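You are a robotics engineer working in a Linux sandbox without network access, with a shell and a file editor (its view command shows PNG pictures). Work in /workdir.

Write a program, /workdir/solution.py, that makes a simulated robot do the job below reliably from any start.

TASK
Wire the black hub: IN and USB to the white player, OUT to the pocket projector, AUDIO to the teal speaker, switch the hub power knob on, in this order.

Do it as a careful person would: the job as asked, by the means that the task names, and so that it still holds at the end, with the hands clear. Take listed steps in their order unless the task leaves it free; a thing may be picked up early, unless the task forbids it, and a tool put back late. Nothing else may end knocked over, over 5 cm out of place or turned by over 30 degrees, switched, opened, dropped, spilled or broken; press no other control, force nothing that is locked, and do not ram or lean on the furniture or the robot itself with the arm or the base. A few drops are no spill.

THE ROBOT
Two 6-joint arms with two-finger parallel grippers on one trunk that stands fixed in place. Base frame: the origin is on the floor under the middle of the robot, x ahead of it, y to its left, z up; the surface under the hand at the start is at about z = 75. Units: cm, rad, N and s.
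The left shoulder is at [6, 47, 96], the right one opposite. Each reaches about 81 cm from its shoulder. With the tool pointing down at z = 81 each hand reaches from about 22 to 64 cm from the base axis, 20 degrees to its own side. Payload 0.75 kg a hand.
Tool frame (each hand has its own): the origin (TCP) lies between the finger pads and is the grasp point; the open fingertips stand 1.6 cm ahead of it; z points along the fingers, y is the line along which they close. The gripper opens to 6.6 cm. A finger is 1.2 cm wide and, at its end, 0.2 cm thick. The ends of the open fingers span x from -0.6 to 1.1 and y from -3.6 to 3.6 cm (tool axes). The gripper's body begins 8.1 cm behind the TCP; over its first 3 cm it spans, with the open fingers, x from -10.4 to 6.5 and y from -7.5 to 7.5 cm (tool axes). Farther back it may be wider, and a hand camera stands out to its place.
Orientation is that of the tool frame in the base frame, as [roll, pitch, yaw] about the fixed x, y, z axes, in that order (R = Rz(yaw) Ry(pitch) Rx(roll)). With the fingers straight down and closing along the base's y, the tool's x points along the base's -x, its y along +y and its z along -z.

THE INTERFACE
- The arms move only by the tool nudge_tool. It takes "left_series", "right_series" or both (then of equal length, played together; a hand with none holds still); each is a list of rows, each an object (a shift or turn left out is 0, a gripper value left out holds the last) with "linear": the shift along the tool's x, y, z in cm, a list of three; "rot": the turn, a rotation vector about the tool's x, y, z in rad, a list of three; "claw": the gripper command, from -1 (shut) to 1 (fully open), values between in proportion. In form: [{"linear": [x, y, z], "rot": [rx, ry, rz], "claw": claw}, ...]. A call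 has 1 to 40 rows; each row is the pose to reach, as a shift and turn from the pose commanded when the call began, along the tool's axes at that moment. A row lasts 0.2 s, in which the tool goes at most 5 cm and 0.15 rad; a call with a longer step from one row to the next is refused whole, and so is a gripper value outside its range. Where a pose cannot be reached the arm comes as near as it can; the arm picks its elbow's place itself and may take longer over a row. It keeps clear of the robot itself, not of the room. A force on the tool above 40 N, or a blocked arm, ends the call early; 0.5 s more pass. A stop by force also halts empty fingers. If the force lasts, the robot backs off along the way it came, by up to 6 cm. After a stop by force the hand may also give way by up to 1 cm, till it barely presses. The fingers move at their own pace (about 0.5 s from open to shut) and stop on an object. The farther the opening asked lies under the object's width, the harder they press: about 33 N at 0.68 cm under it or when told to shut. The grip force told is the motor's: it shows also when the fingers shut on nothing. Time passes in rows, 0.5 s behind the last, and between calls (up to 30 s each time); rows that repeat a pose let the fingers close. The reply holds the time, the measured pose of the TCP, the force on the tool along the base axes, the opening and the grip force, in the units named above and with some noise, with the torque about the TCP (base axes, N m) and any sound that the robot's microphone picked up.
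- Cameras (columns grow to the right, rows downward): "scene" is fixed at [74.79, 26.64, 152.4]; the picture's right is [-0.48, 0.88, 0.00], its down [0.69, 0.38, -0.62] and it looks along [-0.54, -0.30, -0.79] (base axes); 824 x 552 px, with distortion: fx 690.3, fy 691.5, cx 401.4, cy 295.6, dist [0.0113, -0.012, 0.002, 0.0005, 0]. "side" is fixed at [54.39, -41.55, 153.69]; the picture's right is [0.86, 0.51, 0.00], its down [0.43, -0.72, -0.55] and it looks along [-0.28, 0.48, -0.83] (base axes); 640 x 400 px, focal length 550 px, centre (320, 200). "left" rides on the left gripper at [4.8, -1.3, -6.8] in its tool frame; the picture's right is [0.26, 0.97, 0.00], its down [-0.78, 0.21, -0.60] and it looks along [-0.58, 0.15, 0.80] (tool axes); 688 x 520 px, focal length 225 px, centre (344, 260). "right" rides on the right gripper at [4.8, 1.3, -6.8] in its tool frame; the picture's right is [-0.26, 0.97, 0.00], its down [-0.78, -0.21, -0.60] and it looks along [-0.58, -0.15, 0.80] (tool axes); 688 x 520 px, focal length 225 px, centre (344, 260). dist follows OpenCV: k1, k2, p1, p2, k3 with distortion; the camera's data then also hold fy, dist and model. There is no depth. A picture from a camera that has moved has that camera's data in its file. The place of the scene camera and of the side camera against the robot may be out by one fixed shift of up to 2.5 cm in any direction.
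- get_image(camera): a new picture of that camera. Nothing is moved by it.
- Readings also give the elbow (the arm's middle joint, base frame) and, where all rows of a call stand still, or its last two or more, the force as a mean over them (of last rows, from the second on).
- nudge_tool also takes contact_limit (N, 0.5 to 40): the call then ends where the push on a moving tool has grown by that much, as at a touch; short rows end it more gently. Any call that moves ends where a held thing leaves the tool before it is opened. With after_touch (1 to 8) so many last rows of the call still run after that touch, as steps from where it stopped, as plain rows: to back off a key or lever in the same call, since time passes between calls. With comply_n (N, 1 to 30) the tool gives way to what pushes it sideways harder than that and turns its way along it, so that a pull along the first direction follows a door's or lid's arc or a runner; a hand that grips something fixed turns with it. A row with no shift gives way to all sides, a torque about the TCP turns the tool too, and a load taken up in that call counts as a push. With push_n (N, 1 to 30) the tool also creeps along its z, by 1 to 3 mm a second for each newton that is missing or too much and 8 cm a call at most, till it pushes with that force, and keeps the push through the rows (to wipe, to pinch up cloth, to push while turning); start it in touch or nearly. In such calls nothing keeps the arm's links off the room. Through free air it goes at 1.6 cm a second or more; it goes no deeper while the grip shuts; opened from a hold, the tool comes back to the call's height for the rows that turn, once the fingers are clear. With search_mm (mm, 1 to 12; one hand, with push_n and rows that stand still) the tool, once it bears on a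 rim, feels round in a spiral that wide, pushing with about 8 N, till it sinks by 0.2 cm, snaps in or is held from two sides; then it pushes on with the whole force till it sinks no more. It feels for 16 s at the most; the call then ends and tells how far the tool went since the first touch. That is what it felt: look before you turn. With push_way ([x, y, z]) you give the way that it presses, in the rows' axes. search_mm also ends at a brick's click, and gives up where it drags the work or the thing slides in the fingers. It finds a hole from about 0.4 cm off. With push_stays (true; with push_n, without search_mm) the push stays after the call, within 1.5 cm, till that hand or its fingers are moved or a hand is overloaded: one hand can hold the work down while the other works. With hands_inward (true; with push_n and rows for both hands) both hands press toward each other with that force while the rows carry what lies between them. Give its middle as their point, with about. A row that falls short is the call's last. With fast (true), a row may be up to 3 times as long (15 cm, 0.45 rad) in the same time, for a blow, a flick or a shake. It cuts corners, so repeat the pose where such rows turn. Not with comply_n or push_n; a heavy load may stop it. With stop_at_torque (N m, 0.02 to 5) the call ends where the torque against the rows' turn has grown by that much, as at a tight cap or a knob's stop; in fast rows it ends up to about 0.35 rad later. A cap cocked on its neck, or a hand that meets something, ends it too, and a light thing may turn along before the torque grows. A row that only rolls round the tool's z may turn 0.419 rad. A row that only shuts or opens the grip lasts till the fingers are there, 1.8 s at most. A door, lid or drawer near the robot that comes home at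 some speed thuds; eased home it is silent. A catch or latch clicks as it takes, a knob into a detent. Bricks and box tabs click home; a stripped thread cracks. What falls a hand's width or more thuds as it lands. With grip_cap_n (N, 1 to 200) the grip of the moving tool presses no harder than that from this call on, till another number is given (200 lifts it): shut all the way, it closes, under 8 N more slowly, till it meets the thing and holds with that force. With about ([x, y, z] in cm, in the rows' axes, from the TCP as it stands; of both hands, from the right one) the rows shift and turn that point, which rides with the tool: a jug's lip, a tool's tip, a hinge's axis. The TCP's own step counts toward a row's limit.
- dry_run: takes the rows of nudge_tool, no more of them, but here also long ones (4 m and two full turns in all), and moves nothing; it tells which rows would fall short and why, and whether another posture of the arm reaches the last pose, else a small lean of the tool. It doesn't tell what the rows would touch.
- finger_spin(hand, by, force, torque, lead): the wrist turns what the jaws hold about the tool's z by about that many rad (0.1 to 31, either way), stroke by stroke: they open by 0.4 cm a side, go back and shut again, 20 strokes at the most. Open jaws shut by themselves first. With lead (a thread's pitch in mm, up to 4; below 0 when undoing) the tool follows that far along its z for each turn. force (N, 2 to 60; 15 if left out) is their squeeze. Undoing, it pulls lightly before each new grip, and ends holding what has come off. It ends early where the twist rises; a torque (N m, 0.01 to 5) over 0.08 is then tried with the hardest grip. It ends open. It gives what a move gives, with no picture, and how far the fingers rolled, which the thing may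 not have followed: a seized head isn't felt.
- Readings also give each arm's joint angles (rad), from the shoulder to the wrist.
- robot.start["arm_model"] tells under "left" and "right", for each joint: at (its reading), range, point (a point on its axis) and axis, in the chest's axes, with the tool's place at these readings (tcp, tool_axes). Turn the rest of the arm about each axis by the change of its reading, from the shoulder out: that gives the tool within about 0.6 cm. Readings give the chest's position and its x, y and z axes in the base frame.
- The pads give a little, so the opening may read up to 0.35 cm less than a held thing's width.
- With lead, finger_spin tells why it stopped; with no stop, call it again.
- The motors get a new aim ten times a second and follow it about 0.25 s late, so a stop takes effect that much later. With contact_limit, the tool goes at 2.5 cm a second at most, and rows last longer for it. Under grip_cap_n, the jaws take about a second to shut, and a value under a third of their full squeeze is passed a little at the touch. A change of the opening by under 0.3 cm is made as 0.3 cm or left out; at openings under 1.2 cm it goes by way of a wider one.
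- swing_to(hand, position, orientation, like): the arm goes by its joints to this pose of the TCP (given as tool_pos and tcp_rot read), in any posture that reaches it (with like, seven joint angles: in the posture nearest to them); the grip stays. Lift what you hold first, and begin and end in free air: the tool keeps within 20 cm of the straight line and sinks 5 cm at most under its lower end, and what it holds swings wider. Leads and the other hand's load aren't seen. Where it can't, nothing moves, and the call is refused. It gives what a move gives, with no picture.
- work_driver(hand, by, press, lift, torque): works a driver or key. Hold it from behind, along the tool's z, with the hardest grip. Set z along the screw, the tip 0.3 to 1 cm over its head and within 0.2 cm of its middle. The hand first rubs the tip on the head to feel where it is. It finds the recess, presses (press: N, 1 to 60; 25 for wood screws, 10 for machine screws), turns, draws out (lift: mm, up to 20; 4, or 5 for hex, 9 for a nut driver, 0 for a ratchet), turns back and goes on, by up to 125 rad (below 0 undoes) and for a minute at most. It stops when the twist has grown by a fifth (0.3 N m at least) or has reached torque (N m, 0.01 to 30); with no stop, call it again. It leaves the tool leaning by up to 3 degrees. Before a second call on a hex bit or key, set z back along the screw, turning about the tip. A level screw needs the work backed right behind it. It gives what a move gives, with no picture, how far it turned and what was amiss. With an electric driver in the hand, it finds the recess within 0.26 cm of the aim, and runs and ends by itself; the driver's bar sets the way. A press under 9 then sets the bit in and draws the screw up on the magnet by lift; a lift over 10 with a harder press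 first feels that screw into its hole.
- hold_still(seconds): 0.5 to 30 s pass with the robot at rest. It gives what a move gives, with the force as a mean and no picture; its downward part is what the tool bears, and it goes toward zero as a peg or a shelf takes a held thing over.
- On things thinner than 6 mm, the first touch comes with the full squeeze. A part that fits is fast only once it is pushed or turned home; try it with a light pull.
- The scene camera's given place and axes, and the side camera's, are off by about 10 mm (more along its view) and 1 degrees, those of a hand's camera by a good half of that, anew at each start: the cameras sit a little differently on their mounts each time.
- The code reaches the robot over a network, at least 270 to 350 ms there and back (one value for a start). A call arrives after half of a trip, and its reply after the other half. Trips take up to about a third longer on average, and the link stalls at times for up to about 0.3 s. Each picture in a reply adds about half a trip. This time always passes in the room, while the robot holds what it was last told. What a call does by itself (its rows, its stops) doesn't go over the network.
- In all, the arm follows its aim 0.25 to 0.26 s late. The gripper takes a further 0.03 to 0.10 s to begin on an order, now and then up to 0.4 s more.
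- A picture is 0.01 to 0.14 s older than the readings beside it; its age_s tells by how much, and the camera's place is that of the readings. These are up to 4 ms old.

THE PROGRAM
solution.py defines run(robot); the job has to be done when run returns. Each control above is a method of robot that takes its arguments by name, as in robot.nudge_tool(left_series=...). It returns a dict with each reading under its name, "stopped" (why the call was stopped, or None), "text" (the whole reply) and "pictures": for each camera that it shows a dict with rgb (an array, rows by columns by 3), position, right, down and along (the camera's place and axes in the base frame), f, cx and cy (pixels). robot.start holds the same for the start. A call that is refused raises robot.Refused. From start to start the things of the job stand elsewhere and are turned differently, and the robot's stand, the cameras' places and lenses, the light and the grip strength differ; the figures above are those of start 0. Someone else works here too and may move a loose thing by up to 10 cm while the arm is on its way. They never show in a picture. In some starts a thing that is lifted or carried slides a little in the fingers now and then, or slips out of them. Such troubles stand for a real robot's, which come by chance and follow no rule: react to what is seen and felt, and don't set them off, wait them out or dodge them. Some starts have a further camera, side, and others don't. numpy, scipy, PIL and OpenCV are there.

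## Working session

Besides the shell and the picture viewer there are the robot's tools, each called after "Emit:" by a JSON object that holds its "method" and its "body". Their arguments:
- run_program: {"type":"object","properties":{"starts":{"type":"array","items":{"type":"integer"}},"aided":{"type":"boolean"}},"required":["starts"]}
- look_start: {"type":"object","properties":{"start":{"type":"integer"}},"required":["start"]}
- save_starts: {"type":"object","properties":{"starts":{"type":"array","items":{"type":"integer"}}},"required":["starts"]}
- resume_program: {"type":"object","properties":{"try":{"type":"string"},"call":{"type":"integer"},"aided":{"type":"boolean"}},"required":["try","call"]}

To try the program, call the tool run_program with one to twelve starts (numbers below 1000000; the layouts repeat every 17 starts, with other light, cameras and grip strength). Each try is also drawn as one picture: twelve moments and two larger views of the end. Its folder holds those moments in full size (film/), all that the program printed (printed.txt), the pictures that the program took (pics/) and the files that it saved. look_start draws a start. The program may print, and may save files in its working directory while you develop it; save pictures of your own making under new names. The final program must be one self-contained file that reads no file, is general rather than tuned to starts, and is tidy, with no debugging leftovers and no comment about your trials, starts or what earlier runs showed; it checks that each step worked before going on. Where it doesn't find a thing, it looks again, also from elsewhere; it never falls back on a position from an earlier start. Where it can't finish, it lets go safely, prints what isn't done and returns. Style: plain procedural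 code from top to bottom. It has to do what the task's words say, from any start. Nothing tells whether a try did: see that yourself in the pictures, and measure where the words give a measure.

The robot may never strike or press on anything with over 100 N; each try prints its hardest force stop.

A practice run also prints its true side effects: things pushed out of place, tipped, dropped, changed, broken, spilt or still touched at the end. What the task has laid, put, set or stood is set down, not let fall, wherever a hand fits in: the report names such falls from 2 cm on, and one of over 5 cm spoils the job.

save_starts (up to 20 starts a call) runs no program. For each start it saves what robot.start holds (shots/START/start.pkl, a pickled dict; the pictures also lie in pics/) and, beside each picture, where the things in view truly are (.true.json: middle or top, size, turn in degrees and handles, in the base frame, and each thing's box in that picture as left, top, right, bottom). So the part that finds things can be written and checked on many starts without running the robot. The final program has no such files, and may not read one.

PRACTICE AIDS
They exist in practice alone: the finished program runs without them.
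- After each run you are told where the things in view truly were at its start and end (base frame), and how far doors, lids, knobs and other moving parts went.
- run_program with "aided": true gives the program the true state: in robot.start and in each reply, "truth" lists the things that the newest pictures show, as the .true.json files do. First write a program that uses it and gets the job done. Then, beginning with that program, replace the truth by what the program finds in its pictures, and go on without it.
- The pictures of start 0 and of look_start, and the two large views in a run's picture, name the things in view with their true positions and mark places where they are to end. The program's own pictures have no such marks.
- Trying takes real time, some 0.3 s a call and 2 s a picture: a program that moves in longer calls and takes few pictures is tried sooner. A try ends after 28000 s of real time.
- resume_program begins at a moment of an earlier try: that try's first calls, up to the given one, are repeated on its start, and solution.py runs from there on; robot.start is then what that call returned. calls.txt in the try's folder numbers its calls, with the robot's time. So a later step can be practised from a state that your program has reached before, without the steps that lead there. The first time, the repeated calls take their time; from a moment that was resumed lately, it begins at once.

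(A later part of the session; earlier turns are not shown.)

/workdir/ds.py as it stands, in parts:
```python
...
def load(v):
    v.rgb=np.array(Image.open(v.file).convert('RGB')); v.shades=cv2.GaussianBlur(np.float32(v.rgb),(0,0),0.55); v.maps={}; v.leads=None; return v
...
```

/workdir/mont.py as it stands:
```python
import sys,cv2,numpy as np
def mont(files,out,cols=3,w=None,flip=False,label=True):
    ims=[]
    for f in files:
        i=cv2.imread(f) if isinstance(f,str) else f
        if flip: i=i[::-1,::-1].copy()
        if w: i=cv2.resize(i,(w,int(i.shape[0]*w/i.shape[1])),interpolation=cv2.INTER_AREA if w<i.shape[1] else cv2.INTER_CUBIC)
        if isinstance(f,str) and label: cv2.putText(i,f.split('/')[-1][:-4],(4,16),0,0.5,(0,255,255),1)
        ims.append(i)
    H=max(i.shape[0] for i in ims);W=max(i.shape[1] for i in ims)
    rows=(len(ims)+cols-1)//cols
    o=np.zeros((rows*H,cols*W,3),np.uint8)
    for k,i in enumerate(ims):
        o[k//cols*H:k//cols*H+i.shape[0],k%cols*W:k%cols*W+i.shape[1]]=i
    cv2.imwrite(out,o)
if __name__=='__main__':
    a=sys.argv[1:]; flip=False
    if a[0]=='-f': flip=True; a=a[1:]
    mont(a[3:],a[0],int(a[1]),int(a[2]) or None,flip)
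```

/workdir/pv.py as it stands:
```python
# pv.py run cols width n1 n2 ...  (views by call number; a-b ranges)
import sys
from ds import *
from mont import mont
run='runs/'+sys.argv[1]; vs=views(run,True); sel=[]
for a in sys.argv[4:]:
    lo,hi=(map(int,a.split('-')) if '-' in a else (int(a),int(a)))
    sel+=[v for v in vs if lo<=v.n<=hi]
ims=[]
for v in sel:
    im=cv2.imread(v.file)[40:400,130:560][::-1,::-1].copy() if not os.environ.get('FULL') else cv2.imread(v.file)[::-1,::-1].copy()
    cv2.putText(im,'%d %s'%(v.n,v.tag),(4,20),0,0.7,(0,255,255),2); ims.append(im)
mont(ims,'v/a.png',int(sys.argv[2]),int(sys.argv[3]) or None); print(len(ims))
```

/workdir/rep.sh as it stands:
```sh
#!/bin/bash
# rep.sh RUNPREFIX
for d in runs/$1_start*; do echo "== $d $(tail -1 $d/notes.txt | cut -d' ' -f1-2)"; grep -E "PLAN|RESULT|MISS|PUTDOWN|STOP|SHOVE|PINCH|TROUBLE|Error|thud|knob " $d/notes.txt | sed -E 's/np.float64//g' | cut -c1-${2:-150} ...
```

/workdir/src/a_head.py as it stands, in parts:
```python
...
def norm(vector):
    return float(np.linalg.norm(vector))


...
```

Emit:
{"method": "run_program", "body": {"starts": [20,26,22,32], "aided": true}}

```text
start 20: the program ran to its end; ended at 773 s after 443 calls; force stops 0; side effects: none; picture: runs/012_start20/film.png
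truly, at the start (base frame, cm): red video lead middle [47.1, 10.2, 75.3]; red video plug middle [47.2, 23.2, 75.6], turned 9.0 degrees; red video plug middle [43.1, 22.5, 75.6], turned 9.0 degrees; white power lead middle [31.8, -0.2, 75.3]; white power plug middle [37.1, 11.7, 75.5], turned -15.0 degrees; white power plug middle [33.0, 12.8, 75.5], turned -15.0 degrees; blue video lead middle [43.3, -20.3, 75.4]; blue video plug middle [46.8, -32.7, 75.6], turned -174.0 degrees; blue video plug middle [42.7, -33.3, 75.6], turned -174.0 degrees; green audio lead middle [40.7, -17.5, 75.6]; green audio plug middle [38.0, -30.8, 75.6], turned 164.0 degrees; green audio plug middle [33.6, -28.4, 75.6], turned 159.0 degrees; hub power knob middle [57.0, -1.0, 82.0], turned to 0.0 degrees (shut 0.0, open 90.0)
truly, at the end (base frame, cm): red video lead middle [38.9, 8.6, 78.0]; red video plug middle [50.0, 15.2, 79.6], turned -88.0 degrees; red video plug middle [50.0, 1.5, 79.6], turned -91.0 degrees; white power lead middle [38.8, 12.4, 77.6]; white power plug middle [50.0, 20.7, 79.7], turned -90.0 degrees; white power plug middle [50.0, 6.5, 79.6], turned -89.0 degrees; blue video lead middle [40.9, -13.4, 77.1]; blue video plug middle [50.0, -18.5, 79.6], turned -90.0 degrees; blue video plug middle [50.0, -3.6, 79.6], turned -89.0 degrees; green audio lead middle [39.7, -18.5, 78.6]; green audio plug middle [50.3, -8.5, 79.6], turned -90.0 degrees; green audio plug middle [50.2, -31.5, 79.7], turned 91.0 degrees; hub power knob middle [57.0, -1.0, 82.0], turned to 90.0 degrees (shut 0.0, open 90.0)
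truly, parts that move: hub power knob turns from 0 (shut) to 90 (open) degrees: 0 at the start, 0 to 90 on the way, 90 at the end; focus ring turns from 0 (shut) to 120 (open) degrees: 20 at the start, 20 to 20 on the way, 20 at the end
cpu 34

start 26: the program ran to its end; ended at 764 s after 465 calls; force stops 0; side effects: none; picture: runs/012_start26/film.png
truly, at the start (base frame, cm): red video lead middle [38.3, 11.4, 75.4]; red video plug middle [42.0, 23.9, 75.6], turned -7.0 degrees; red video plug middle [37.8, 24.4, 75.6], turned -7.0 degrees; white power lead middle [43.5, 24.1, 77.8]; white power plug middle [41.3, 36.6, 75.5], turned 31.0 degrees; white power plug middle [37.7, 34.4, 75.5], turned 31.0 degrees; blue video lead middle [39.8, -2.3, 75.4]; blue video plug middle [40.8, -15.3, 75.6], turned 176.0 degrees; blue video plug middle [36.7, -14.9, 75.6], turned 174.0 degrees; green audio lead middle [29.6, 2.1, 75.3]; green audio plug middle [30.9, -11.1, 75.6], turned 177.0 degrees; green audio plug middle [26.7, -10.8, 75.6], turned 177.0 degrees; hub power knob middle [52.0, 9.0, 82.0], turned to 0.0 degrees (shut 0.0, open 90.0); video lead plug middle [62.0, -2.0, 75.5], turned 0.0 degrees
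truly, at the end (base frame, cm): red video lead middle [35.3, 16.0, 77.4]; red video plug middle [45.0, 25.3, 79.6], turned -90.0 degrees; red video plug middle [45.0, 11.6, 79.6], turned -91.0 degrees; white power lead middle [35.8, 20.1, 77.5]; white power plug middle [45.0, 30.7, 79.6], turned -89.0 degrees; white power plug middle [44.9, 16.6, 79.6], turned -91.0 degrees; blue video lead middle [35.9, 3.1, 77.7]; blue video plug middle [45.0, -8.4, 79.6], turned -93.0 degrees; blue video plug middle [45.0, 6.5, 79.6], turned -88.0 degrees; green audio lead middle [35.7, -10.0, 77.5]; green audio plug middle [45.3, -21.5, 79.6], turned -90.0 degrees; green audio plug middle [45.3, 1.5, 79.6], turned -89.0 degrees; hub power knob middle [52.0, 9.0, 82.0], turned to 90.0 degrees (shut 0.0, open 90.0); purple swab tube middle [32.5, 62.5, 78.7], turned -90.0 degrees; blue spray bottle middle [29.5, 68.0, 79.1], turned -90.0 degrees
truly, parts that move: hub power knob turns from 0 (shut) to 90 (open) degrees: 0 at the start, 0 to 90 on the way, 90 at the end
player VIDEO: the plug slipped in the fingers; trying again
cpu 41

start 22: the program ran to its end; ended at 1846 s after 1189 calls; force stops 5, the hardest at 57 N; side effects: none; picture: runs/012_start22/film.png
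truly, at the start (base frame, cm): red video lead middle [41.6, 6.4, 78.4]; red video plug middle [41.3, 16.4, 75.6], turned 16.0 degrees; red video plug middle [37.2, 15.3, 75.6], turned 16.0 degrees; white power lead middle [30.2, 18.7, 75.3]; white power plug middle [36.2, 30.2, 75.5], turned -18.0 degrees; white power plug middle [32.2, 31.5, 75.5], turned -18.0 degrees; blue video lead middle [38.6, -16.2, 75.3]; blue video plug middle [41.3, -28.4, 75.6], turned 180.0 degrees; blue video plug middle [37.2, -29.6, 75.6], turned -178.0 degrees; green audio lead middle [37.2, -6.7, 75.4]; green audio plug middle [38.4, -19.9, 75.6], turned 180.0 degrees; green audio plug middle [34.7, -19.6, 75.6], turned 179.0 degrees; hub power knob middle [52.0, 4.0, 82.0], turned to 0.0 degrees (shut 0.0, open 90.0); video lead plug middle [62.0, -7.0, 75.5], turned 0.0 degrees; cross-head screwdriver middle [72.5, 21.5, 76.1], turned 85.0 degrees; bit stand middle [67.5, 10.0, 75.8], turned -90.0 degrees
truly, at the end (base frame, cm): red video lead middle [35.2, 13.8, 79.5]; red video plug middle [45.0, 6.5, 79.6], turned -90.0 degrees; red video plug middle [45.0, 20.3, 79.6], turned -89.0 degrees; white power lead middle [33.7, 18.5, 77.6]; white power plug middle [45.0, 25.7, 79.6], turned -90.0 degrees; white power plug middle [45.0, 11.5, 79.6], turned -90.0 degrees; blue video lead middle [34.7, -6.2, 77.7]; blue video plug middle [45.0, -13.4, 79.6], turned -94.0 degrees; blue video plug middle [45.0, 1.4, 79.6], turned -86.0 degrees; green audio lead middle [32.1, -11.2, 76.7]; green audio plug middle [35.6, -25.0, 75.8], turned -135.0 degrees; green audio plug middle [45.3, -3.5, 79.6], turned -90.0 degrees; hub power knob middle [52.0, 4.0, 82.0], turned to 0.0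 degrees (shut 0.0, open 90.0); purple swab tube middle [32.5, 57.5, 78.7], turned -90.0 degrees; blue spray bottle middle [29.5, 63.0, 79.1], turned -90.0 degrees; green lens brush middle [32.5, 68.2, 79.4], turned -90.0 degrees
truly, parts that move: hub power knob turns from 0 (shut) to 90 (open) degrees: 0 at the start, 0 to 0 on the way, 0 at the end
speaker AUDIO: the plug has turned in the fingers; trying again
speaker AUDIO: the plug has turned in the fingers; trying again
speaker AUDIO: the plug has turned in the fingers; trying again
speaker AUDIO: the plug did not go into speaker AUDIO; trying again
speaker AUDIO: the plug has turned in the fingers; trying again
speaker AUDIO: the plug has turned in the fingers; trying again
speaker AUDIO: the plug has turned in the fingers; trying again
speaker AUDIO: the plug has turned in the fingers; trying again
speaker AUDIO: the plug has turned in the fingers; trying again
speaker AUDIO: the plug has turned in the fingers; trying again
speaker AUDIO: the plug has turned in the fingers; trying again
speaker AUDIO: the plug did not go into speaker AUDIO; trying again
Stopped: no plug went into speaker AUDIO. Not done: speaker AUDIO, the knob
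cpu 77

start 32: the program ran to its end; ended at 759 s after 457 calls; force stops 0; side effects: none; picture: runs/012_start32/film.png
truly, at the start (base frame, cm): red video lead middle [47.5, 6.8, 75.8]; red video plug middle [47.5, 20.5, 75.6], turned 9.0 degrees; red video plug middle [43.1, 18.1, 75.6], turned 2.0 degrees; white power lead middle [45.3, 26.7, 75.3]; white power plug middle [44.0, 39.6, 75.5], turned 15.0 degrees; white power plug middle [40.0, 38.5, 75.5], turned 15.0 degrees; blue video lead middle [47.5, -5.2, 75.3]; blue video plug middle [47.5, -18.1, 75.6], turned 165.0 degrees; blue video plug middle [43.1, -17.5, 75.6], turned 172.0 degrees; green audio lead middle [34.5, -11.2, 75.3]; green audio plug middle [39.0, -23.7, 75.6], turned -169.0 degrees; green audio plug middle [34.9, -24.4, 75.6], turned -169.0 degrees; hub power knob middle [57.0, 9.0, 82.0], turned to 0.0 degrees (shut 0.0, open 90.0)
truly, at the end (base frame, cm): red video lead middle [39.4, 17.7, 77.5]; red video plug middle [50.0, 25.3, 79.6], turned -89.0 degrees; red video plug middle [50.0, 11.6, 79.6], turned -92.0 degrees; white power lead middle [44.4, 19.6, 77.4]; white power plug middle [50.0, 30.7, 79.6], turned -90.0 degrees; white power plug middle [50.0, 16.5, 79.6], turned -91.0 degrees; blue video lead middle [39.7, -2.4, 77.9]; blue video plug middle [50.0, 6.5, 79.6], turned -89.0 degrees; blue video plug middle [50.0, -8.5, 79.6], turned -91.0 degrees; green audio lead middle [40.7, -9.3, 77.4]; green audio plug middle [50.3, -21.5, 79.6], turned -90.0 degrees; green audio plug middle [50.3, 1.5, 79.6], turned -90.0 degrees; hub power knob middle [57.0, 9.0, 82.0], turned to 90.0 degrees (shut 0.0, open 90.0); purple swab tube middle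 [37.5, 62.5, 78.7], turned -90.0 degrees; blue spray bottle middle [34.5, 68.0, 79.1], turned -90.0 degrees
truly, parts that move: hub power knob turns from 0 (shut) to 90 (open) degrees: 0 at the start, 0 to 90 on the way, 90 at the end
cpu 39
```

```bash
cd /workdir && ./rep.sh 012 170 | awk '/start22/{p=1} /start26/{p=0} {if(p&&n++>75)next; print}'
```

```text
== runs/012_start20 442 767s
40 77s PLAN red hub IN direct left [25 0] 1.50 False ([-8.99 25.24 0.65] rpy [-0 0 99] 0.85)
69 126s RESULT hub IN snap 18 [0.92 0.91 0.7 0.61 0.54 0.47 0.09]
80 145s PLAN red player VIDEO direct left [25 0] 1.50 False ([-5.83 16.93 0.62] rpy [-0 0 90] 0.86)
106 190s RESULT player VIDEO NO 9 [0.96 0.75 0.73 0.71]
123 216s RESULT player VIDEO snap 21 [0.93 0.74 0.7 0.64 0.48 0.31 0.29 -0.18]
134 232s PLAN white hub USB direct left [25 0] 1.50 False ([-18.28 15.26 0.6] rpy [1 1 66] 0.92 RAISED)
164 283s RESULT hub USB snap 21 [0.84 0.77 0.66 0.61 0.48 0.42 0.21 -0.02]
175 301s PLAN white player USB direct left [25 0] 1.50 False ([-13.48 17.7 0.59] rpy [-0 0 97] 0.75)
201 348s RESULT player USB NO 9 [0.96 0.85 0.82 0.79]
218 373s RESULT player USB snap 21 [0.95 0.85 0.83 0.7 0.57 0.44 0.23 0.01]
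230 394s PLAN blue hub OUT direct right [25 0] 1.50 False ([-8.88 -34.04 0.6] rpy [1 -0 -84] 0.92)
259 445s RESULT hub OUT snap 18 [0.9 0.81 0.76 0.71 0.54 0.48 0.02]
270 462s PLAN blue projector VIDEO direct right [25 0] 1.50 False ([-6.17 -24.24 0.58] rpy [0 -0 -68] 0.93)
299 513s RESULT projector VIDEO snap 18 [0.93 0.85 0.77 0.71 0.63 0.57 -0.01]
310 529s PLAN green hub AUDIO direct right [25 0] 2.50 False ([-17.42 -25.79 0.59] rpy [-0 -0 -103] 0.91)
339 581s RESULT hub AUDIO snap 18 [1.42 1.24 1.02 0.8 0.6 0.59 -0.12]
350 597s PLAN green speaker AUDIO direct right [25 0] 2.00 False ([-20.26 -25.17 0.59] rpy [-0 -0 -98] 0.94)
381 654s RESULT speaker AUDIO NO 24 [1.4 1.32 1.11 1.06 1.03 1 0.38 0.33 -0.45]
387 661s SHOVE speaker AUDIO 0.56 {'hand': 'right', 'tilt': (0.4363323129985824), 'lean': 0, 'back': 4.4, 'reversed': False}
397 678s RESULT speaker AUDIO snap 18 [0.54 0.5 0.04]
422 726s knob right [38 41.89 34.38] 44.46 [0]
432 747s knob right [38 41.89 34.38] -24.45 [69.2]
442 767s knob right [38 41.89 34.38] -44.50 [90]
== runs/012_start22 1189 1845s
40 73s PLAN red hub IN direct left [25 0] 1.50 False ([-5.97 14 0.63] rpy [-0 0 106] 0.79)
69 122s RESULT hub IN snap 18 [0.94 0.81 0.72 0.61 0.45 0.44 0.03]
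80 138s PLAN red player VIDEO direct left [25 0] 1.50 False ([-9.39 12.2 0.67] rpy [0 0 64] 0.92)
109 183s RESULT player VIDEO snap 18 [0.98 0.75 0.61 0.49 0.4 0.29 -0.02]
120 198s PLAN white hub USB direct left [25 0] 1.50 False ([-14.04 29.2 0.63] rpy [-0 1 72] 0.91)
148 242s RESULT hub USB snap 15 [0.94 0.84 0.72 0.51 0.32 0.05]
159 258s PLAN white player USB direct left [25 0] 1.50 False ([-10.89 25.29 0.79] rpy [0 0 70] 0.90 RAISED)
187 302s RESULT player USB snap 15 [0.95 0.84 0.69 0.58 0.39 0.12]
199 321s PLAN blue hub OUT direct right [25 0] 1.50 False ([-9.51 -35.29 0.56] rpy [0 -0 -88] 0.90)
225 365s RESULT hub OUT NO 9 [1.09 1.06 1.05 1.03]
238 382s RESULT hub OUT NO 9 [1.06 1.04 1.03 1.02]
253 402s RESULT hub OUT snap 15 [0.99 0.92 0.74 0.65 0.51 0.2]
264 418s PLAN blue projector VIDEO direct right [25 0] 1.50 False ([-6.91 -28.49 0.6] rpy [0 -0 -85] 0.86)
295 468s RESULT projector VIDEO snap 24 [0.89 0.76 0.63 0.53 0.45 0.37 0.24 0.02 -0.14]
306 483s PLAN green hub AUDIO direct right [25 0] 1.50 False ([-12.09 -24.24 0.6] rpy [-0 -0 -94] 0.93)
336 534s RESULT hub AUDIO snap 21 [1.4 1.07 0.96 0.68 0.42 0.29 0.25 -0.55]
347 549s PLAN green speaker AUDIO direct right [25 0] 1.50 False ([-8.98 -19.47 0.59] rpy [0 0 -83] 0.91)
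378 602s STOPPED stopped in row 3 (right hand): the force on the tool passed its limit at 40 N (the readings are from after the stop); the commanded pose is now the measu
379 603s RESULT speaker AUDIO NO 0 [1.43 1.17 1.11 1.11 1.1 1.09 0.98 0.95 0.18 -0.43]
383 607s MISS green the plug has turned in the fingers
384 610s PUTDOWN [-10.71 -32.58 2.28] -0.00
402 637s PLAN green speaker AUDIO direct right [25 0] 2.00 False ([-11.99 -32.35 0.61] rpy [0 0 -55] 0.86)
435 690s RESULT speaker AUDIO NO 30 [1.61 1.48 1.24 1.05 1.04 1.02 0.78 0.76 -0.04 -0.1 -1.57]
438 694s MISS green the plug has turned in the fingers
439 697s PUTDOWN [-11.34 -24.57 2.32] 0.00
457 726s PLAN green speaker AUDIO direct right [25 0] 1.50 False ([-11.93 -25.35 0.62] rpy [0 0 -18] 0.98)
489 780s RESULT speaker AUDIO NO 27 [1.38 1.17 0.94 0.93 0.91 0.91 0.85 0.72 0.7 -0.71]
492 783s MISS green the plug has turned in the fingers
493 786s PUTDOWN [-11.15 -32.53 2.42] 0.00
511 813s PLAN green speaker AUDIO direct right [25 0] 1.15 False ([-12.39 -32.06 0.62] rpy [0 -0 -45] 0.85)
537 853s RESULT speaker AUDIO NO 9 [1.5 1.39 1.34 1.33]
550 871s RESULT speaker AUDIO NO 9 [1.5 1.33 1.35 1.34]
564 890s RESULT speaker AUDIO NO 12 [1.64 1.56 1.35 1.34 1.33]
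577 908s RESULT speaker AUDIO NO 9 [1.51 1.39 1.34 1.33]
591 927s RESULT speaker AUDIO NO 12 [1.51 1.43 1.34 1.33 1.33]
604 945s RESULT speaker AUDIO NO 9 [1.51 1.39 1.35 1.33]
617 963s RESULT speaker AUDIO NO 9 [1.43 1.34 1.33 1.32]
631 982s RESULT speaker AUDIO NO 12 [1.68 1.59 1.35 1.34 1.33]
632 984s MISS green the plug did not go into speaker AUDIO
633 986s PUTDOWN [-10.09 -24.64 2.03] 0.00
651 1014s PLAN green speaker AUDIO direct right [25 0] 2.00 False ([-9.15 -25.4 0.59] rpy [-0 0 -14] 0.97)
684 1069s RESULT speaker AUDIO NO 30 [1.64 1.52 1.25 0.99 0.96 0.96 0.93 0.79 0.78 -0.18 -1.66]
687 1073s MISS green the plug has turned in the fingers
688 1076s PUTDOWN [-11.49 -32.56 2.28] -0.00
692 1082s STOPPED stopped in row 1 (right hand): the force on the tool passed its limit at 53 N (the readings are from after the stop); the commanded pose is now the meas
707 1104s PLAN green speaker AUDIO direct right [25 0] 2.50 False ([-12.83 -32.48 0.62] rpy [0 1 -39] 0.94)
739 1156s STOPPED stopped in row 9 (right hand): the force on the tool passed its limit at 44 N (the readings are from after the stop); the commanded pose is now the meas
740 1157s RESULT speaker AUDIO NO 0 [1.51 1.36 1.02 1.01 0.99 0.99 0.9 0.87 0.39 0.35 -0.77]
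744 1161s MISS green the plug has turned in the fingers
745 1164s PUTDOWN [-11.67 -28.58 2.25] 0.00
749 1171s STOPPED stopped in row 1 (right hand): the force on the tool passed its limit at 48 N (the readings are from after the stop); the commanded pose is now the meas
764 1192s PLAN green speaker AUDIO direct right [25 0] 1.50 False ([-11.73 -29.04 0.63] rpy [0 0 -21] 0.96)
796 1244s RESULT speaker AUDIO NO 27 [1.33 1.1 0.99 0.99 0.97 0.96 0.82 0.77 0.22 -1.27]
799 1247s MISS green the plug has turned in the fingers
800 1250s PUTDOWN [-11.05 -32.55 2.37] 0.00
818 1277s PLAN green speaker AUDIO direct right [25 0] 1.15 False ([-12.42 -32.34 0.65] rpy [0 0 -37] 0.88)
851 1330s RESULT speaker AUDIO NO 30 [1.59 1.47 1.14 1.08 1.07 1.06 0.96 0.93 0.69 0.66 -0.74]
854 1334s MISS green the plug has turned in the fingers
855 1336s PUTDOWN [-10.55 -28.59 2.19] 0.00
873 1364s PLAN green speaker AUDIO direct right [25 0] 2.00 False ([-11.42 -28.96 0.62] rpy [0 0 -19] 0.95)
906 1417s RESULT speaker AUDIO NO 30 [1.71 1.6 1.27 0.99 0.98 0.96 0.87 0.87 0.62 0.59 -1.76]
909 1421s MISS green the plug has turned in the fingers
910 1424s PUTDOWN [-11.58 -32.55 2.34] -0.00
928 1451s PLAN green speaker AUDIO direct right [25 0] 2.50 False ([-12.83 -31.96 0.64] rpy [1 12 -31] 0.99 RAISED)
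962 1505s RESULT speaker AUDIO NO 33 [1.34 1.15 0.89 0.87 0.87 0.85 0.8 0.67 0.61 0.54 0.42 0.02]
983 1539s RESULT speaker AUDIO NO 30 [1.34 1.18 0.82 0.66 0.65 0.63 0.6 0.51 0.49 -0.11 -1.59]
986 1542s MISS green the plug has turned in the fingers
987 1545s PUTDOWN [-11.62 -28.51 2.06] -0.00
1005 1573s PLAN green speaker AUDIO direct right [25 0] 1.50 False ([-12.22 -29.11 0.62] rpy [-2 8 -13] 0.99 RAISED)
1039 1630s RESULT speaker AUDIO NO 33 [1.49 1.41 1.17 1.15 1.15 1.12 1.07 1.01 1 0.73 0.71 -1.15]
1042 1633s MISS green the plug has turned in the fingers
1043 1636s PUTDOWN [-10.99 -32.58 1.95] 0.00
1047 1643s STOPPED stopped in row 1 (right hand): the force on the tool passed its limit at 57 N (the readings are from after the stop); the commanded pose is now the mea
1062 1664s PLAN green speaker AUDIO direct right [25 0] 1.15 False ([-12.08 -32.46 0.61] rpy [3 14 -28] 0.99 RAISED)
1088 1702s RESULT speaker AUDIO NO 9 [1.33 1.29 1.28 1.25]
== runs/012_start26 464 759s
44 78s PLAN red hub IN direct left [25 0] 1.50 False ([-8.74 17.17 0.65] rpy [-1 -0 83] 0.92)
70 119s RESULT hub IN NO 9 [0.86 0.85 0.86 0.86]
86 140s RESULT hub IN snap 18 [0.98 0.81 0.7 0.64 0.53 0.27 0.01]
97 156s PLAN red player VIDEO direct left [25 0] 2.50 False ([-4.6 16.62 0.62] rpy [-0 -0 83] 0.65)
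108 176s MISS red the plug slipped in the fingers
116 191s PLAN red player VIDEO direct left [25 0] 2.00 False ([-4.18 20.64 0.59] rpy [-0 -0 74] 0.93)
146 237s RESULT player VIDEO snap 21 [0.94 0.84 0.74 0.65 0.54 0.37 0.24 -0.01]
157 252s PLAN white hub USB direct left [25 -4.58] 1.15 False ([-1.69 27.94 1.3] rpy [-89 -5 62] 0.97 RAISED)
168 272s PUTDOWN [-13.69 16.83 2.24] -0.00
180 293s PLAN white hub USB direct left [25 0] 1.50 False ([-11.28 25.03 0.57] rpy [0 0 90] 0.93)
208 338s RESULT hub USB snap 15 [0.93 0.77 0.67 0.56 0.48 0.17]
219 354s PLAN white player USB direct left [25 0] 1.50 False ([-18.5 22.83 0.57] rpy [0 0 114] 0.85)
248 403s RESULT player USB snap 18 [0.9 0.83 0.75 0.65 0.54 0.32 0.02]
260 424s PLAN blue hub OUT direct left [25 0] 1.50 False ([-11.63 -19.07 0.58] rpy [-0 -0 -76] 0.84)
291 473s RESULT hub OUT snap 21 [0.99 0.93 0.8 0.75 0.65 0.59 0.36 0.16]
303 494s PLAN blue projector VIDEO direct right [18 0] 2.00 False ([-9.24 -14.01 0.6] rpy [0 0 -72] 0.90)
332 540s RESULT projector VIDEO snap 18 [0.99 0.86 0.74 0.63 0.58 0.41 0.01]
343 556s PLAN green hub AUDIO direct right [25 0] 1.50 False ([-20.27 -21.26 0.93] rpy [-22 -1 -95] 0.81 RAISED)
369 600s RESULT hub AUDIO NO 9 [1.5 1.32 1.32 1.29]
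384 620s RESULT hub AUDIO snap 15 [1.37 1.18 0.87 0.51 0.09 -0.17]
395 636s PLAN green speaker AUDIO direct right [25 0] 1.50 False ([-16.12 -21.28 1] rpy [-10 -3 -94] 0.87 RAISED)
427 689s STOPPED stopped in row 5 (right hand): the held thing left the tool; the commanded pose is now the measured one
428 690s RESULT speaker AUDIO snap 0 [1.46 1.33 1.01 0.74 0.56 0.5 0.31 0.12 -0.01 -0.05 -1.25]
454 739s knob left [20 -39.5 48.7] 45.55 [0]
464 759s knob left [20 -39.5 48.7] -45.67 [90]
== runs/012_start32 456 754s
40 72s PLAN red hub IN direct left [25 0] 1.50 False ([-8.75 10.87 0.63] rpy [-0 -0 92] 0.85)
69 120s RESULT hub IN snap 18 [0.9 0.71 0.71 0.7 0.7 0.7 -0.16]
80 136s PLAN red player VIDEO direct left [25 0] 1.50 False ([-4.47 12.88 0.62] rpy [-0 0 83] 0.92)
109 183s RESULT player VIDEO snap 18 [0.96 0.76 0.7 0.56 0.5 0.46 0.02]
120 199s PLAN white hub USB direct left [25 0] 1.50 False ([-12.23 31.08 0.62] rpy [-1 0 105] 0.88)
150 247s RESULT hub USB snap 21 [0.91 0.85 0.72 0.69 0.59 0.38 0.24 0.07]
161 262s PLAN white player USB direct left [25 0] 1.50 False ([-7.99 32.04 0.56] rpy [0 -0 96] 0.91)
190 309s RESULT player USB snap 18 [0.88 0.84 0.76 0.64 0.58 0.32 0.04]
202 329s PLAN blue hub OUT RELAY right [25 0] 1.50 False ([-9.02 -28.22 0.57] rpy [1 -1 -98] 0.91)
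213 352s PUTDOWN [-10.91 -12.5 2.29] 0.00
225 374s PLAN blue hub OUT direct left [35 0] 2.00 False ([-7.52 -20.69 0.54] rpy [-27 1 -66] 0.70 RAISED)
252 419s RESULT hub OUT NO 9 [0.82 0.82 0.82 0.83]
268 442s RESULT hub OUT snap 18 [0.84 0.75 0.62 0.58 0.43 0.38 -0.08]
280 464s PLAN blue projector VIDEO direct right [10 20.05] 2.00 False ([-2.04 -7.81 0.54] rpy [-0 6 -45] 0.85 RAISED)
309 512s RESULT projector VIDEO snap 18 [0.88 0.79 0.78 0.63 0.51 0.48 -0.19]
320 528s PLAN green hub AUDIO direct right [25 0] 1.50 False ([-16.74 -34.81 0.58] rpy [0 -0 -79] 0.78)
346 571s RESULT hub AUDIO NO 9 [1.58 1.34 1.33 1.31]
361 591s RESULT hub AUDIO snap 15 [1.44 1.16 0.84 0.53 0.11 -0.09]
372 608s PLAN green speaker AUDIO direct right [25 0] 2.00 False ([-15.63 -23.76 0.96] rpy [-18 -5 -85] 0.82 RAISED)
404 660s RESULT speaker AUDIO NO 27 [1.37 1.3 1.25 1.13 0.95 0.68 0.54 0.53 -0.16 -0.21]
410 667s SHOVE speaker AUDIO 0.20 {'hand': 'right', 'tilt': (0.4363323129985824), 'lean': 0, 'back': 4.4, 'reversed': False}
420 684s RESULT speaker AUDIO snap 18 [0.07 0.05 -0.13]
446 733s knob left [26 -36.62 48.7] 46.38 [0]
456 754s knob left [26 -36.62 48.7] -44.76 [90]
```

```bash
cd /workdir && sed -n '/^347 /,/^384 /p' runs/012_start22/notes.txt | grep -vE "register|off|place" | cut -c1-170; sed -n '/^423 /,/^438 /p' runs/012_start22/notes.txt | grep -vE "register|off|place" | cut -c1-170; python3 pv.py 012_start22 3 0 362 380-383 417 436-438 490 
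```

```text
347 549s close green ([-8.98 -19.47 0.59] rpy [0 0 -83] 0.91)
347 549s PLAN green speaker AUDIO direct right [25 0] 1.50 False ([-8.98 -19.47 0.59] rpy [0 0 -83] 0.91)
349 558s near ([-8.93 -19.63 0.59] rpy [0 0 -82] 0.74) moved [0.05 -0.16 -0.01] || est-true [0.27 -0.15 -0.01] yaw -83 tilt 90
350 560s glide 2.20 [-0.1 0.03 0.07] [0.04 -0.01 -0.03]
351 561s glide 1.20 [-0.03 0.08 0.06] [0.06 -0.06 -0.06]
352 563s glide 0.50 [-0.02 0.06 0.05] [0.07 -0.1 -0.09]
353 564s glide 0 [-0.07 0.03 -0.01] [0.11 -0.12 -0.08]
354 564s down ([-8.92 -19.54 0.6] rpy [0 0 -83] 1.00) moved [0.01 0.09 0.02] || est-true [0.3 -0.05 0] yaw -83 tilt 90
356 566s gripped 1.07 prior [-0.81 0 1.9] fit [-0.81 0.09 1.9] [0.01 0 -1.05] 0.86 || est-true [0.29 -0.06 0] yaw -83 tilt 90
358 569s held [0.01 -0.01 -0.03] [-0.1 1 -0.3] 0.73 [0.25 -0.07 -0.15] [-0.1 -2.2 -0.2] 0.90 SLID
360 574s held [0.01 0.01 0.01] [-0.1 -0.3 -0] 0.87 [0.17 -0.01 -0.08] [-0.1 -2.4 0.6] 0.92 
362 576s held [0.02 0.01 0.03] [-0 -0.4 -0] 0.88 [0.13 -0 -0.01] [-0.1 -2.5 0.4] 0.86 
363 578s glide 2.30 [-0.21 0.09 -0.01] [0.08 -0.03 0]
364 579s glide 2.05 [-0.08 -0.01 -0.02] [0.13 -0.03 0.02]
365 581s glide 1.85 [-0.12 0.08 -0.01] [0.2 -0.08 0.03]
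366 582s glide 1.70 [-0.02 0.08 0.04] [0.21 -0.12 -0]
367 583s glide 1.57 [0.03 0.05 0.04] [0.19 -0.15 -0.02]
368 584s glide 1.45 [-0 -0.01 0.03] [0.19 -0.14 -0.04]
369 586s press 0 0.00 [-1.43 -0.01 0.03] F [-1 -0 0]
370 587s press 3 0.00 [-1.17 -0.24 0.13] F [-2 -1 0]
371 588s press 6 0.00 [-1.11 -0.17 0.12] F [-11 -2 3]
372 590s press 9 0.00 [-1.11 -0.19 0.11] F [-14 -2 1]
373 591s press 12 0.00 [-1.1 -0.17 0.11] F [-19 -3 2]
374 593s press 15 0.00 [-1.09 -0.17 0.1] F [-22 -3 2]
375 596s press 18 0.03 [-0.98 -0.19 -0.04] F [-20 -1 -4]
376 597s press 21 0.00 [-0.95 -0.19 -0.03] F [-25 -1 -3]
377 600s press 24 0.03 [-0.18 -0.22 0.27] F [-22 -0 3]
378 602s STOPPED stopped in row 3 (right hand): the force on the tool passed its limit at 40 N (the readings are from after the stop); the commanded pose is now the measu
378 602s TEXT stops so far: 1, the hardest at 40 N
378 602s TEXT stopped in row 3 (right hand): the force on the tool passed its limit at 40 N (the readings are from after the stop); the commanded pose is now the measured
378 602s press 27 0.00 [0.43 -0.16 0.84] F [-31 -3 5]
379 603s TEXT stops so far: 1, the hardest at 40 N
379 603s RESULT speaker AUDIO NO 0 [1.43 1.17 1.11 1.11 1.1 1.09 0.98 0.95 0.18 -0.43]
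380 603s gap speaker AUDIO [-0.61 0.01 -0.01] [0 0.22 -0.1] 0.02 || est-true [0.89 0.38 -1.4] yaw -5 tilt 57
381 606s TEXT stops so far: 1, the hardest at 40 N
382 607s TEXT stops so far: 1, the hardest at 40 N
382 607s regained [-0.44 -3.33 -2.34 4.9 1.2 -4]
383 607s held [0 0 0.01] [0 -0.2 -0.1] 0.15 [-0.15 -0.01 -0.5] [0.2 19 0.7] 0.31 
383 607s MISS green the plug has turned in the fingers
384 610s TEXT stops so far: 1, the hardest at 40 N
423 670s TEXT stops so far: 1, the hardest at 40 N
423 670s glide 1.45 [-0.03 -0.1 -0.12] [0.49 0.28 0.8]
424 671s TEXT stops so far: 1, the hardest at 40 N
424 671s press 0 0.00 [-1.61 -0.01 -0.17] F [1 1 0]
425 673s TEXT stops so far: 1, the hardest at 40 N
425 673s press 3 0.00 [-1.48 -0.14 -0.12] F [1 1 -1]
426 674s TEXT stops so far: 1, the hardest at 40 N
426 674s press 6 0.00 [-1.24 -0.49 -0.12] F [-0 0 -1]
427 676s TEXT stops so far: 1, the hardest at 40 N
427 676s press 9 0.00 [-1.05 -0.42 0.02] F [-7 -1 -3]
428 677s TEXT stops so far: 1, the hardest at 40 N
428 677s press 12 0.00 [-1.04 -0.43 0.02] F [-13 -3 -1]
429 678s TEXT stops so far: 1, the hardest at 40 N
429 678s press 15 0.00 [-1.02 -0.4 0.03] F [-19 -2 -0]
430 682s TEXT stops so far: 1, the hardest at 40 N
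430 682s press 18 0.03 [-0.78 -0.39 0.16] F [-17 -2 1]
431 683s TEXT stops so far: 1, the hardest at 40 N
431 683s press 21 0.00 [-0.76 -0.39 0.18] F [-23 -3 -2]
432 686s TEXT stops so far: 1, the hardest at 40 N
432 686s press 24 0.03 [0.04 -0.4 0.59] F [-19 -0 -4]
433 688s TEXT stops so far: 1, the hardest at 40 N
433 688s press 27 0.00 [0.1 -0.38 0.6] F [-36 -5 6]
434 689s TEXT stops so far: 1, the hardest at 40 N
434 689s press 30 0.00 [1.57 -0.48 1.35] F [-25 -1 3]
435 690s TEXT stops so far: 1, the hardest at 40 N
435 690s RESULT speaker AUDIO NO 30 [1.61 1.48 1.24 1.05 1.04 1.02 0.78 0.76 -0.04 -0.1 -1.57]
436 690s gap speaker AUDIO [-0.1 -0.01 -0.01] [0.01 0.25 0.04] 0.03 || est-true [0.1 0.56 -2.4] yaw -7 tilt 23
437 694s TEXT stops so far: 1, the hardest at 40 N
7
```

View /workdir/v/a.png

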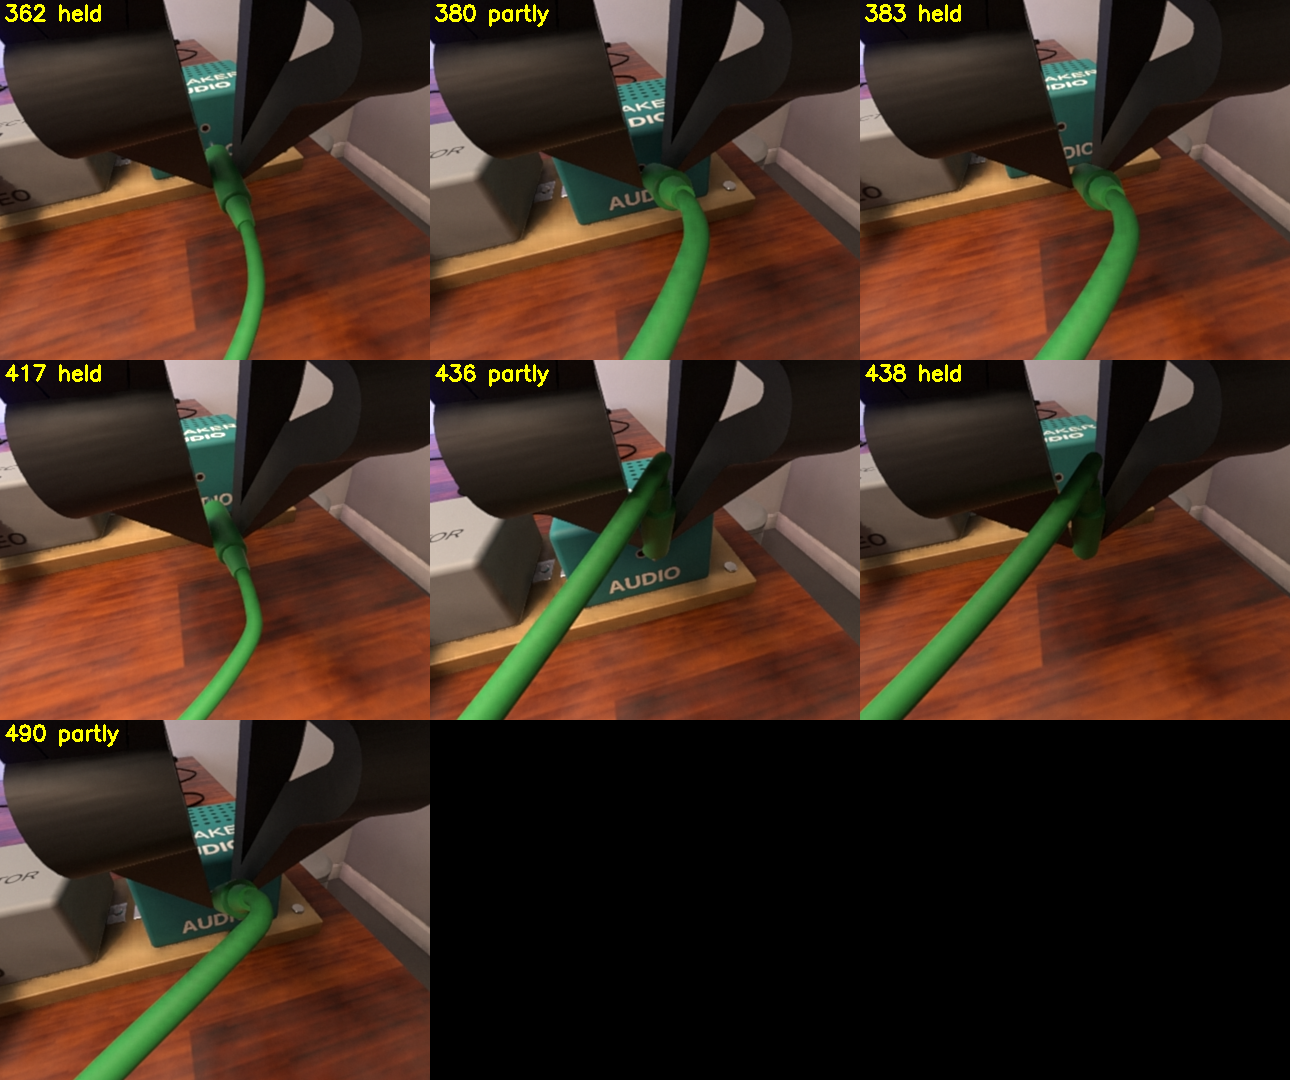

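```bash
cd /workdir && sed -n '/^381 /,/^424 /p' runs/012_start22/notes.txt | grep -vE "register|off|place|stops so far" | cut -c1-170; python3 - <<'E'
import pickle
d=pickle.load(open('/workdir/runs/012_start22/dev.pkl','rb'))
for n in (377,378,379,381,382,384):
    c=d['calls'][n-1]; print(n,c[0], c[1] if c[0]!='nudge_tool' else [ {k:[round(x,2) for x in v] if isinstance(v,list) else v for k,v in r.items()} for r in list(c[1].values())[0][-1:]]); print('   ',' | '.join(l for l in c[2]['text'].split('\n') if not l.startswith(('left','chest'))))
E
```

```text
382 607s regained [-0.44 -3.33 -2.34 4.9 1.2 -4]
383 607s held [0 0 0.01] [0 -0.2 -0.1] 0.15 [-0.15 -0.01 -0.5] [0.2 19 0.7] 0.31 
383 607s MISS green the plug has turned in the fingers
384 610s PUTDOWN [-10.71 -32.58 2.28] -0.00
386 614s glide 0.60 [-0.6 -0.1 -0.47] [0.24 0.04 0.19]
387 615s glide 0 [-0.6 -0.1 -0.2] [0.6 0.1 0.31]
392 622s gap speaker AUDIO [-0.46 -0.01 -0] [0 0.13 -0.17] 0.05 || est-true [11.14 0.66 4] yaw -55 tilt 90
394 624s gap speaker AUDIO [-0.52 0 0.01] [-0 -0.22 0.1] 0.04 || est-true [11.08 0.67 4] yaw -55 tilt 90
396 627s gap speaker AUDIO [-0.64 -0 -0.01] [-0 0.33 -0.02] 0.02 || est-true [10.96 0.67 4] yaw -55 tilt 90
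398 630s search green ([-11.89 -32.64 0.6] rpy [0 0 -55] 1.00)
402 637s close green ([-11.99 -32.35 0.61] rpy [0 0 -55] 0.86)
402 637s PLAN green speaker AUDIO direct right [25 0] 2.00 False ([-11.99 -32.35 0.61] rpy [0 0 -55] 0.86)
404 644s near ([-11.95 -32.34 0.62] rpy [-0 0 -55] 0.94) moved [0.03 0.01 0.01] || est-true [0.29 0.09 0.02] yaw -55 tilt 90
405 646s glide 2.20 [-0.4 -0.33 -0.44] [0.16 0.13 0.18]
406 647s glide 1.20 [-0.3 -0.41 -0.41] [0.34 0.38 0.42]
407 648s glide 0.50 [-0.34 -0.28 -0.27] [0.54 0.55 0.59]
408 650s glide 0 [-0.09 -0.02 -0.01] [0.6 0.56 0.6]
409 650s down ([-12.2 -32.35 0.61] rpy [0 1 -56] 0.95) moved [-0.25 -0.01 -0] || est-true [0.16 0.09 0.03] yaw -56 tilt 90
411 651s gripped 1.04 prior [-1.27 -0 2.13] fit [-1.27 0.11 2.13] [0.03 0.04 -0.32] 0.63 || est-true [0.25 0.12 -0] yaw -56 tilt 90
413 655s held [0 0.02 -0.01] [-0 0.3 0.2] 0.65 [0.2 -0.01 -0.1] [-0 -0.2 0.4] 0.71 
415 659s held [0.01 -0.03 0.02] [-0 -0.4 -0.6] 0.54 [0.36 -0.14 -0.14] [-0 -2.6 -1.1] 0.85 SLID
417 661s held [0 -0 -0.03] [-0.1 0.7 -0.1] 0.85 [0.16 -0.01 -0.06] [-0.1 -1.6 0.3] 0.86 
418 663s glide 2.30 [-0.51 -0.37 -0.61] [0.2 0.15 0.24]
419 664s glide 2.05 [-0.21 0.01 -0.36] [0.33 0.14 0.46]
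420 666s glide 1.85 [-0.24 -0.03 -0.28] [0.47 0.16 0.63]
421 667s glide 1.70 [0.03 0.01 -0.09] [0.45 0.15 0.68]
422 668s glide 1.57 [-0.03 -0.11 -0.09] [0.47 0.21 0.74]
423 670s glide 1.45 [-0.03 -0.1 -0.12] [0.49 0.28 0.8]
377 nudge_tool [{'linear': [-0.55, -0.19, -0.07], 'rot': [-0.0, -0.01, 0.01]}]
    time_s: 600.3 | right_tool_pos: [44.9, -28.12, 81.36] | right_tcp_rot: [3.042, 0.354, 2.99] | right_force: [-21.1, -0.3, 1.7] | right_mean force: [-21.7, -0.61, 2.86] | right_ft_torque: [0.1, 0.12, 0.06] | right_opening: 1.07 | right_grasp_force: 33.1 | right_joint angles: [0.515, 0.36, 0.0, 2.035, -0.332, 0.426, 0.927] | right_elbow: [20.02, -39.09, 122.0] | right joints allow a turn about the tool's z of: [2.094, -4.014]
378 nudge_tool [{'linear': [-1.28, -0.16, 0.2], 'rot': [-0.0, -0.01, 0.01]}]
    time_s: 601.6 | right_tool_pos: [45.48, -28.03, 81.92] | right_tcp_rot: [3.042, 0.356, 2.988] | right_force: [-0.3, 0.2, -0.2] | right_mean force: [-30.48, -3.51, 4.84] | right_ft_torque: [0.01, -0.03, 0.01] | right_opening: 1.07 | right_grasp_force: 33.2 | right_joint angles: [0.51, 0.358, 0.0, 2.011, -0.314, 0.45, 0.906] | right_elbow: [20.02, -39.09, 122.0] | right joints allow a turn about the tool's z of: [2.094, -3.84] | stops so far: 1, the hardest at 40 N | stopped in row 3 (right hand): the force on the tool passed its limit at 40 N (the readings are from after the stop); the commanded pose is now the measured one
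379 nudge_tool [{'linear': [0.07, -0.18, 0.27], 'rot': [0.01, 0.03, -0.02]}]
    time_s: 603.0 | right_tool_pos: [45.18, -28.11, 81.61] | right_tcp_rot: [3.06, 0.331, 3.017] | right_force: [-2.3, -0.9, 0.0] | right_mean force: [-2.76, -0.91, 0.14] | right_ft_torque: [0.04, -0.09, 0.02] | right_opening: 1.07 | right_grasp_force: 33.1 | right_joint angles: [0.506, 0.365, 0.0, 2.004, -0.281, 0.473, 0.848] | right_elbow: [20.21, -39.1, 121.9] | right joints allow a turn about the tool's z of: [2.094, -3.84] | stops so far: 1, the hardest at 40 N
381 nudge_tool [{'linear': [3.11, 0.1, -1.03], 'rot': [-0.0, -0.02, 0.0]}]
    time_s: 605.9 | right_tool_pos: [42.2, -27.98, 80.94] | right_tcp_rot: [3.07, 0.337, 3.011] | right_force: [1.7, 1.5, -1.9] | right_ft_torque: [-0.07, 0.04, -0.05] | right_opening: 1.07 | right_grasp_force: 33.2 | right_joint angles: [0.559, 0.326, 0.0, 2.107, -0.382, 0.429, 1.002] | right_elbow: [18.92, -38.91, 122.5] | right joints allow a turn about the tool's z of: [2.094, -4.014] | stops so far: 1, the hardest at 40 N
382 swing_to {'hand': 'right', 'position': [42.19999999991881, -27.979999999907363, 80.94000000017597], 'like': [0.559, 0.326, 0.0, 2.107, -0.382, 0.429, 1.002], 'orientation': [3.0699999999928806, 0.33699999999986874, 3.010999999999248]}
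    time_s: 606.9 | right_tool_pos: [42.11, -28.05, 80.76] | right_tcp_rot: [3.074, 0.335, 3.013] | right_force: [-0.1, 0.7, 0.4] | right_ft_torque: [-0.04, 0.01, -0.03] | right_opening: 1.07 | right_grasp_force: 32.6 | right_joint angles: [0.56, 0.33, 0.0, 2.108, -0.386, 0.428, 1.007] | right_elbow: [19.01, -38.9, 122.51] | stops so far: 1, the hardest at 40 N
384 nudge_tool [{'linear': [0.34, 0.6, -5.56], 'rot': [-0.02, -0.0, -0.01]}]
    time_s: 610.0 | right_tool_pos: [39.52, -27.88, 84.8] | right_tcp_rot: [3.075, 0.316, 3.03] | right_force: [-0.2, 0.8, -2.6] | right_ft_torque: [0.04, -0.09, 0.0] | right_opening: 1.07 | right_grasp_force: 33.0 | right_joint angles: [0.597, 0.18, 0.0, 2.154, -0.298, 0.543, 0.934] | right_elbow: [15.3, -40.7, 124.41] | right joints allow a turn about the tool's z of: [2.094, -4.014] | stops so far: 1, the hardest at 40 N
```

```bash
cd /workdir && cat > t17.py <<'E'
import pickle,sys,numpy as np
from scipy.spatial.transform import Rotation as Ro
np.set_printoptions(precision=2,suppress=True,linewidth=200)
def study(run,hand):
    d=pickle.load(open(run+'/dev.pkl','rb'))
    rd=lambda r:(np.array(r[hand+'_tool_pos']),Ro.from_euler('xyz',r[hand+'_tcp_rot']).as_matrix())
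    p,R=rd(d['start']); seg=[]; start=0
    def flush(tag):
        nonlocal seg
        if seg: a=np.array(seg); print('   n=%d median cmd-meas'%len(a),np.median(a,0))
        print(tag); seg=[]
    for n,(name,kw,r) in enumerate(d['calls'],1):
        if name=='swing_to' and kw['hand']==hand:
            m=rd(r); old=p
            p,R=np.array(kw['position']),Ro.from_euler('xyz',kw['orientation']).as_matrix(); flush('%d swing; old cmd-req %s meas-req %s'%(n,old-p,m[0]-p))
        if name=='nudge_tool' and hand+'_series' in kw:
            row=kw[hand+'_series'][-1]; p=p+R@row['linear']; R=R@Ro.from_rotvec(row['rot']).as_matrix()
            m=rd(r)
            if r['stopped']: p,R=m; flush('%d stop'%n)
            elif np.linalg.norm(r[hand+'_force'])<5: seg.append(np.r_[p-m[0],1000*Ro.from_matrix(R@m[1].T).as_rotvec()])
    flush('end')
study(sys.argv[1],sys.argv[2])
E
python3 t17.py runs/012_start22 right; python3 t17.py runs/012_start26 right;  python3 t17.py runs/011_start20 left; python3 t17.py runs/011_start26 left
```

```text
   n=91 median cmd-meas [ 0.04 -0.08 -0.24 -4.52  1.06  0.92]
378 stop
   n=2 median cmd-meas [ 0.18  0.08  0.33  3.16 -7.25 -1.94]
382 swing; old cmd-req [0.04 0.23 0.65] meas-req [-0.09 -0.07 -0.18]
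   n=198 median cmd-meas [  0.48   0.19   0.53   9.24 -14.21  -0.59]
692 stop
   n=2 median cmd-meas [  0.12   0.03   0.47   1.31 -10.64   0.18]
695 swing; old cmd-req [0.21 0.25 0.54] meas-req [-0.05 -0.02 -0.04]
   n=22 median cmd-meas [  0.43   0.2    0.48   7.29 -14.24  -0.49]
739 stop
   n=2 median cmd-meas [  0.27   0.11   0.44   6.68 -18.98  -1.66]
743 swing; old cmd-req [0.12 0.06 0.49] meas-req [-0.18 -0.05 -0.23]
   n=2 median cmd-meas [  0.35   0.23   0.69  12.12 -18.38  -1.18]
749 stop
   n=2 median cmd-meas [ 0.04  0.04  0.44 -2.7  -5.78  3.81]
752 swing; old cmd-req [0.21 0.25 0.62] meas-req [-0.05 -0.03 -0.11]
   n=154 median cmd-meas [  0.45   0.23   0.49   8.75 -14.18   1.05]
1047 stop
   n=2 median cmd-meas [ 0.17  0.03  0.45  2.42 -9.56  5.48]
1050 swing; old cmd-req [0.43 0.16 0.53] meas-req [-0.05 -0.   -0.04]
   n=102 median cmd-meas [  0.47   0.19   0.56   7.46 -13.31   0.28]
end
   n=66 median cmd-meas [ 0.11 -0.18 -0.23 -3.22 -1.93 -1.47]
427 stop
   n=3 median cmd-meas [ 0.1   0.03 -0.22 -1.2  -1.37 -4.87]
431 swing; old cmd-req [-0.25  0.16  0.68] meas-req [-0.15 -0.06 -0.27]
   n=5 median cmd-meas [  0.18  -0.01   0.8   10.9  -14.15   2.2 ]
end
   n=87 median cmd-meas [ 0.11  0.2  -0.11  7.32 -3.72 -0.84]
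225 stop
   n=1 median cmd-meas [ 0.22  0.31  0.62 -3.08 -9.18 10.24]
228 swing; old cmd-req [-0.1 -0.2  0.7] meas-req [-0.14  0.1  -0.25]
   n=26 median cmd-meas [  0.43  -0.17   0.83 -12.14 -17.47   1.85]
end
   n=79 median cmd-meas [ 0.05  0.1  -0.13  3.33 -0.22  1.42]
174 stop
   n=2 median cmd-meas [ 0.11 -0.17  0.39 -6.48 -6.1  -1.25]
177 swing; old cmd-req [ 0.19 -0.37  0.78] meas-req [-0.07  0.05 -0.15]
   n=46 median cmd-meas [  0.26  -0.16   1.36 -14.17 -28.66   2.53]
end
```

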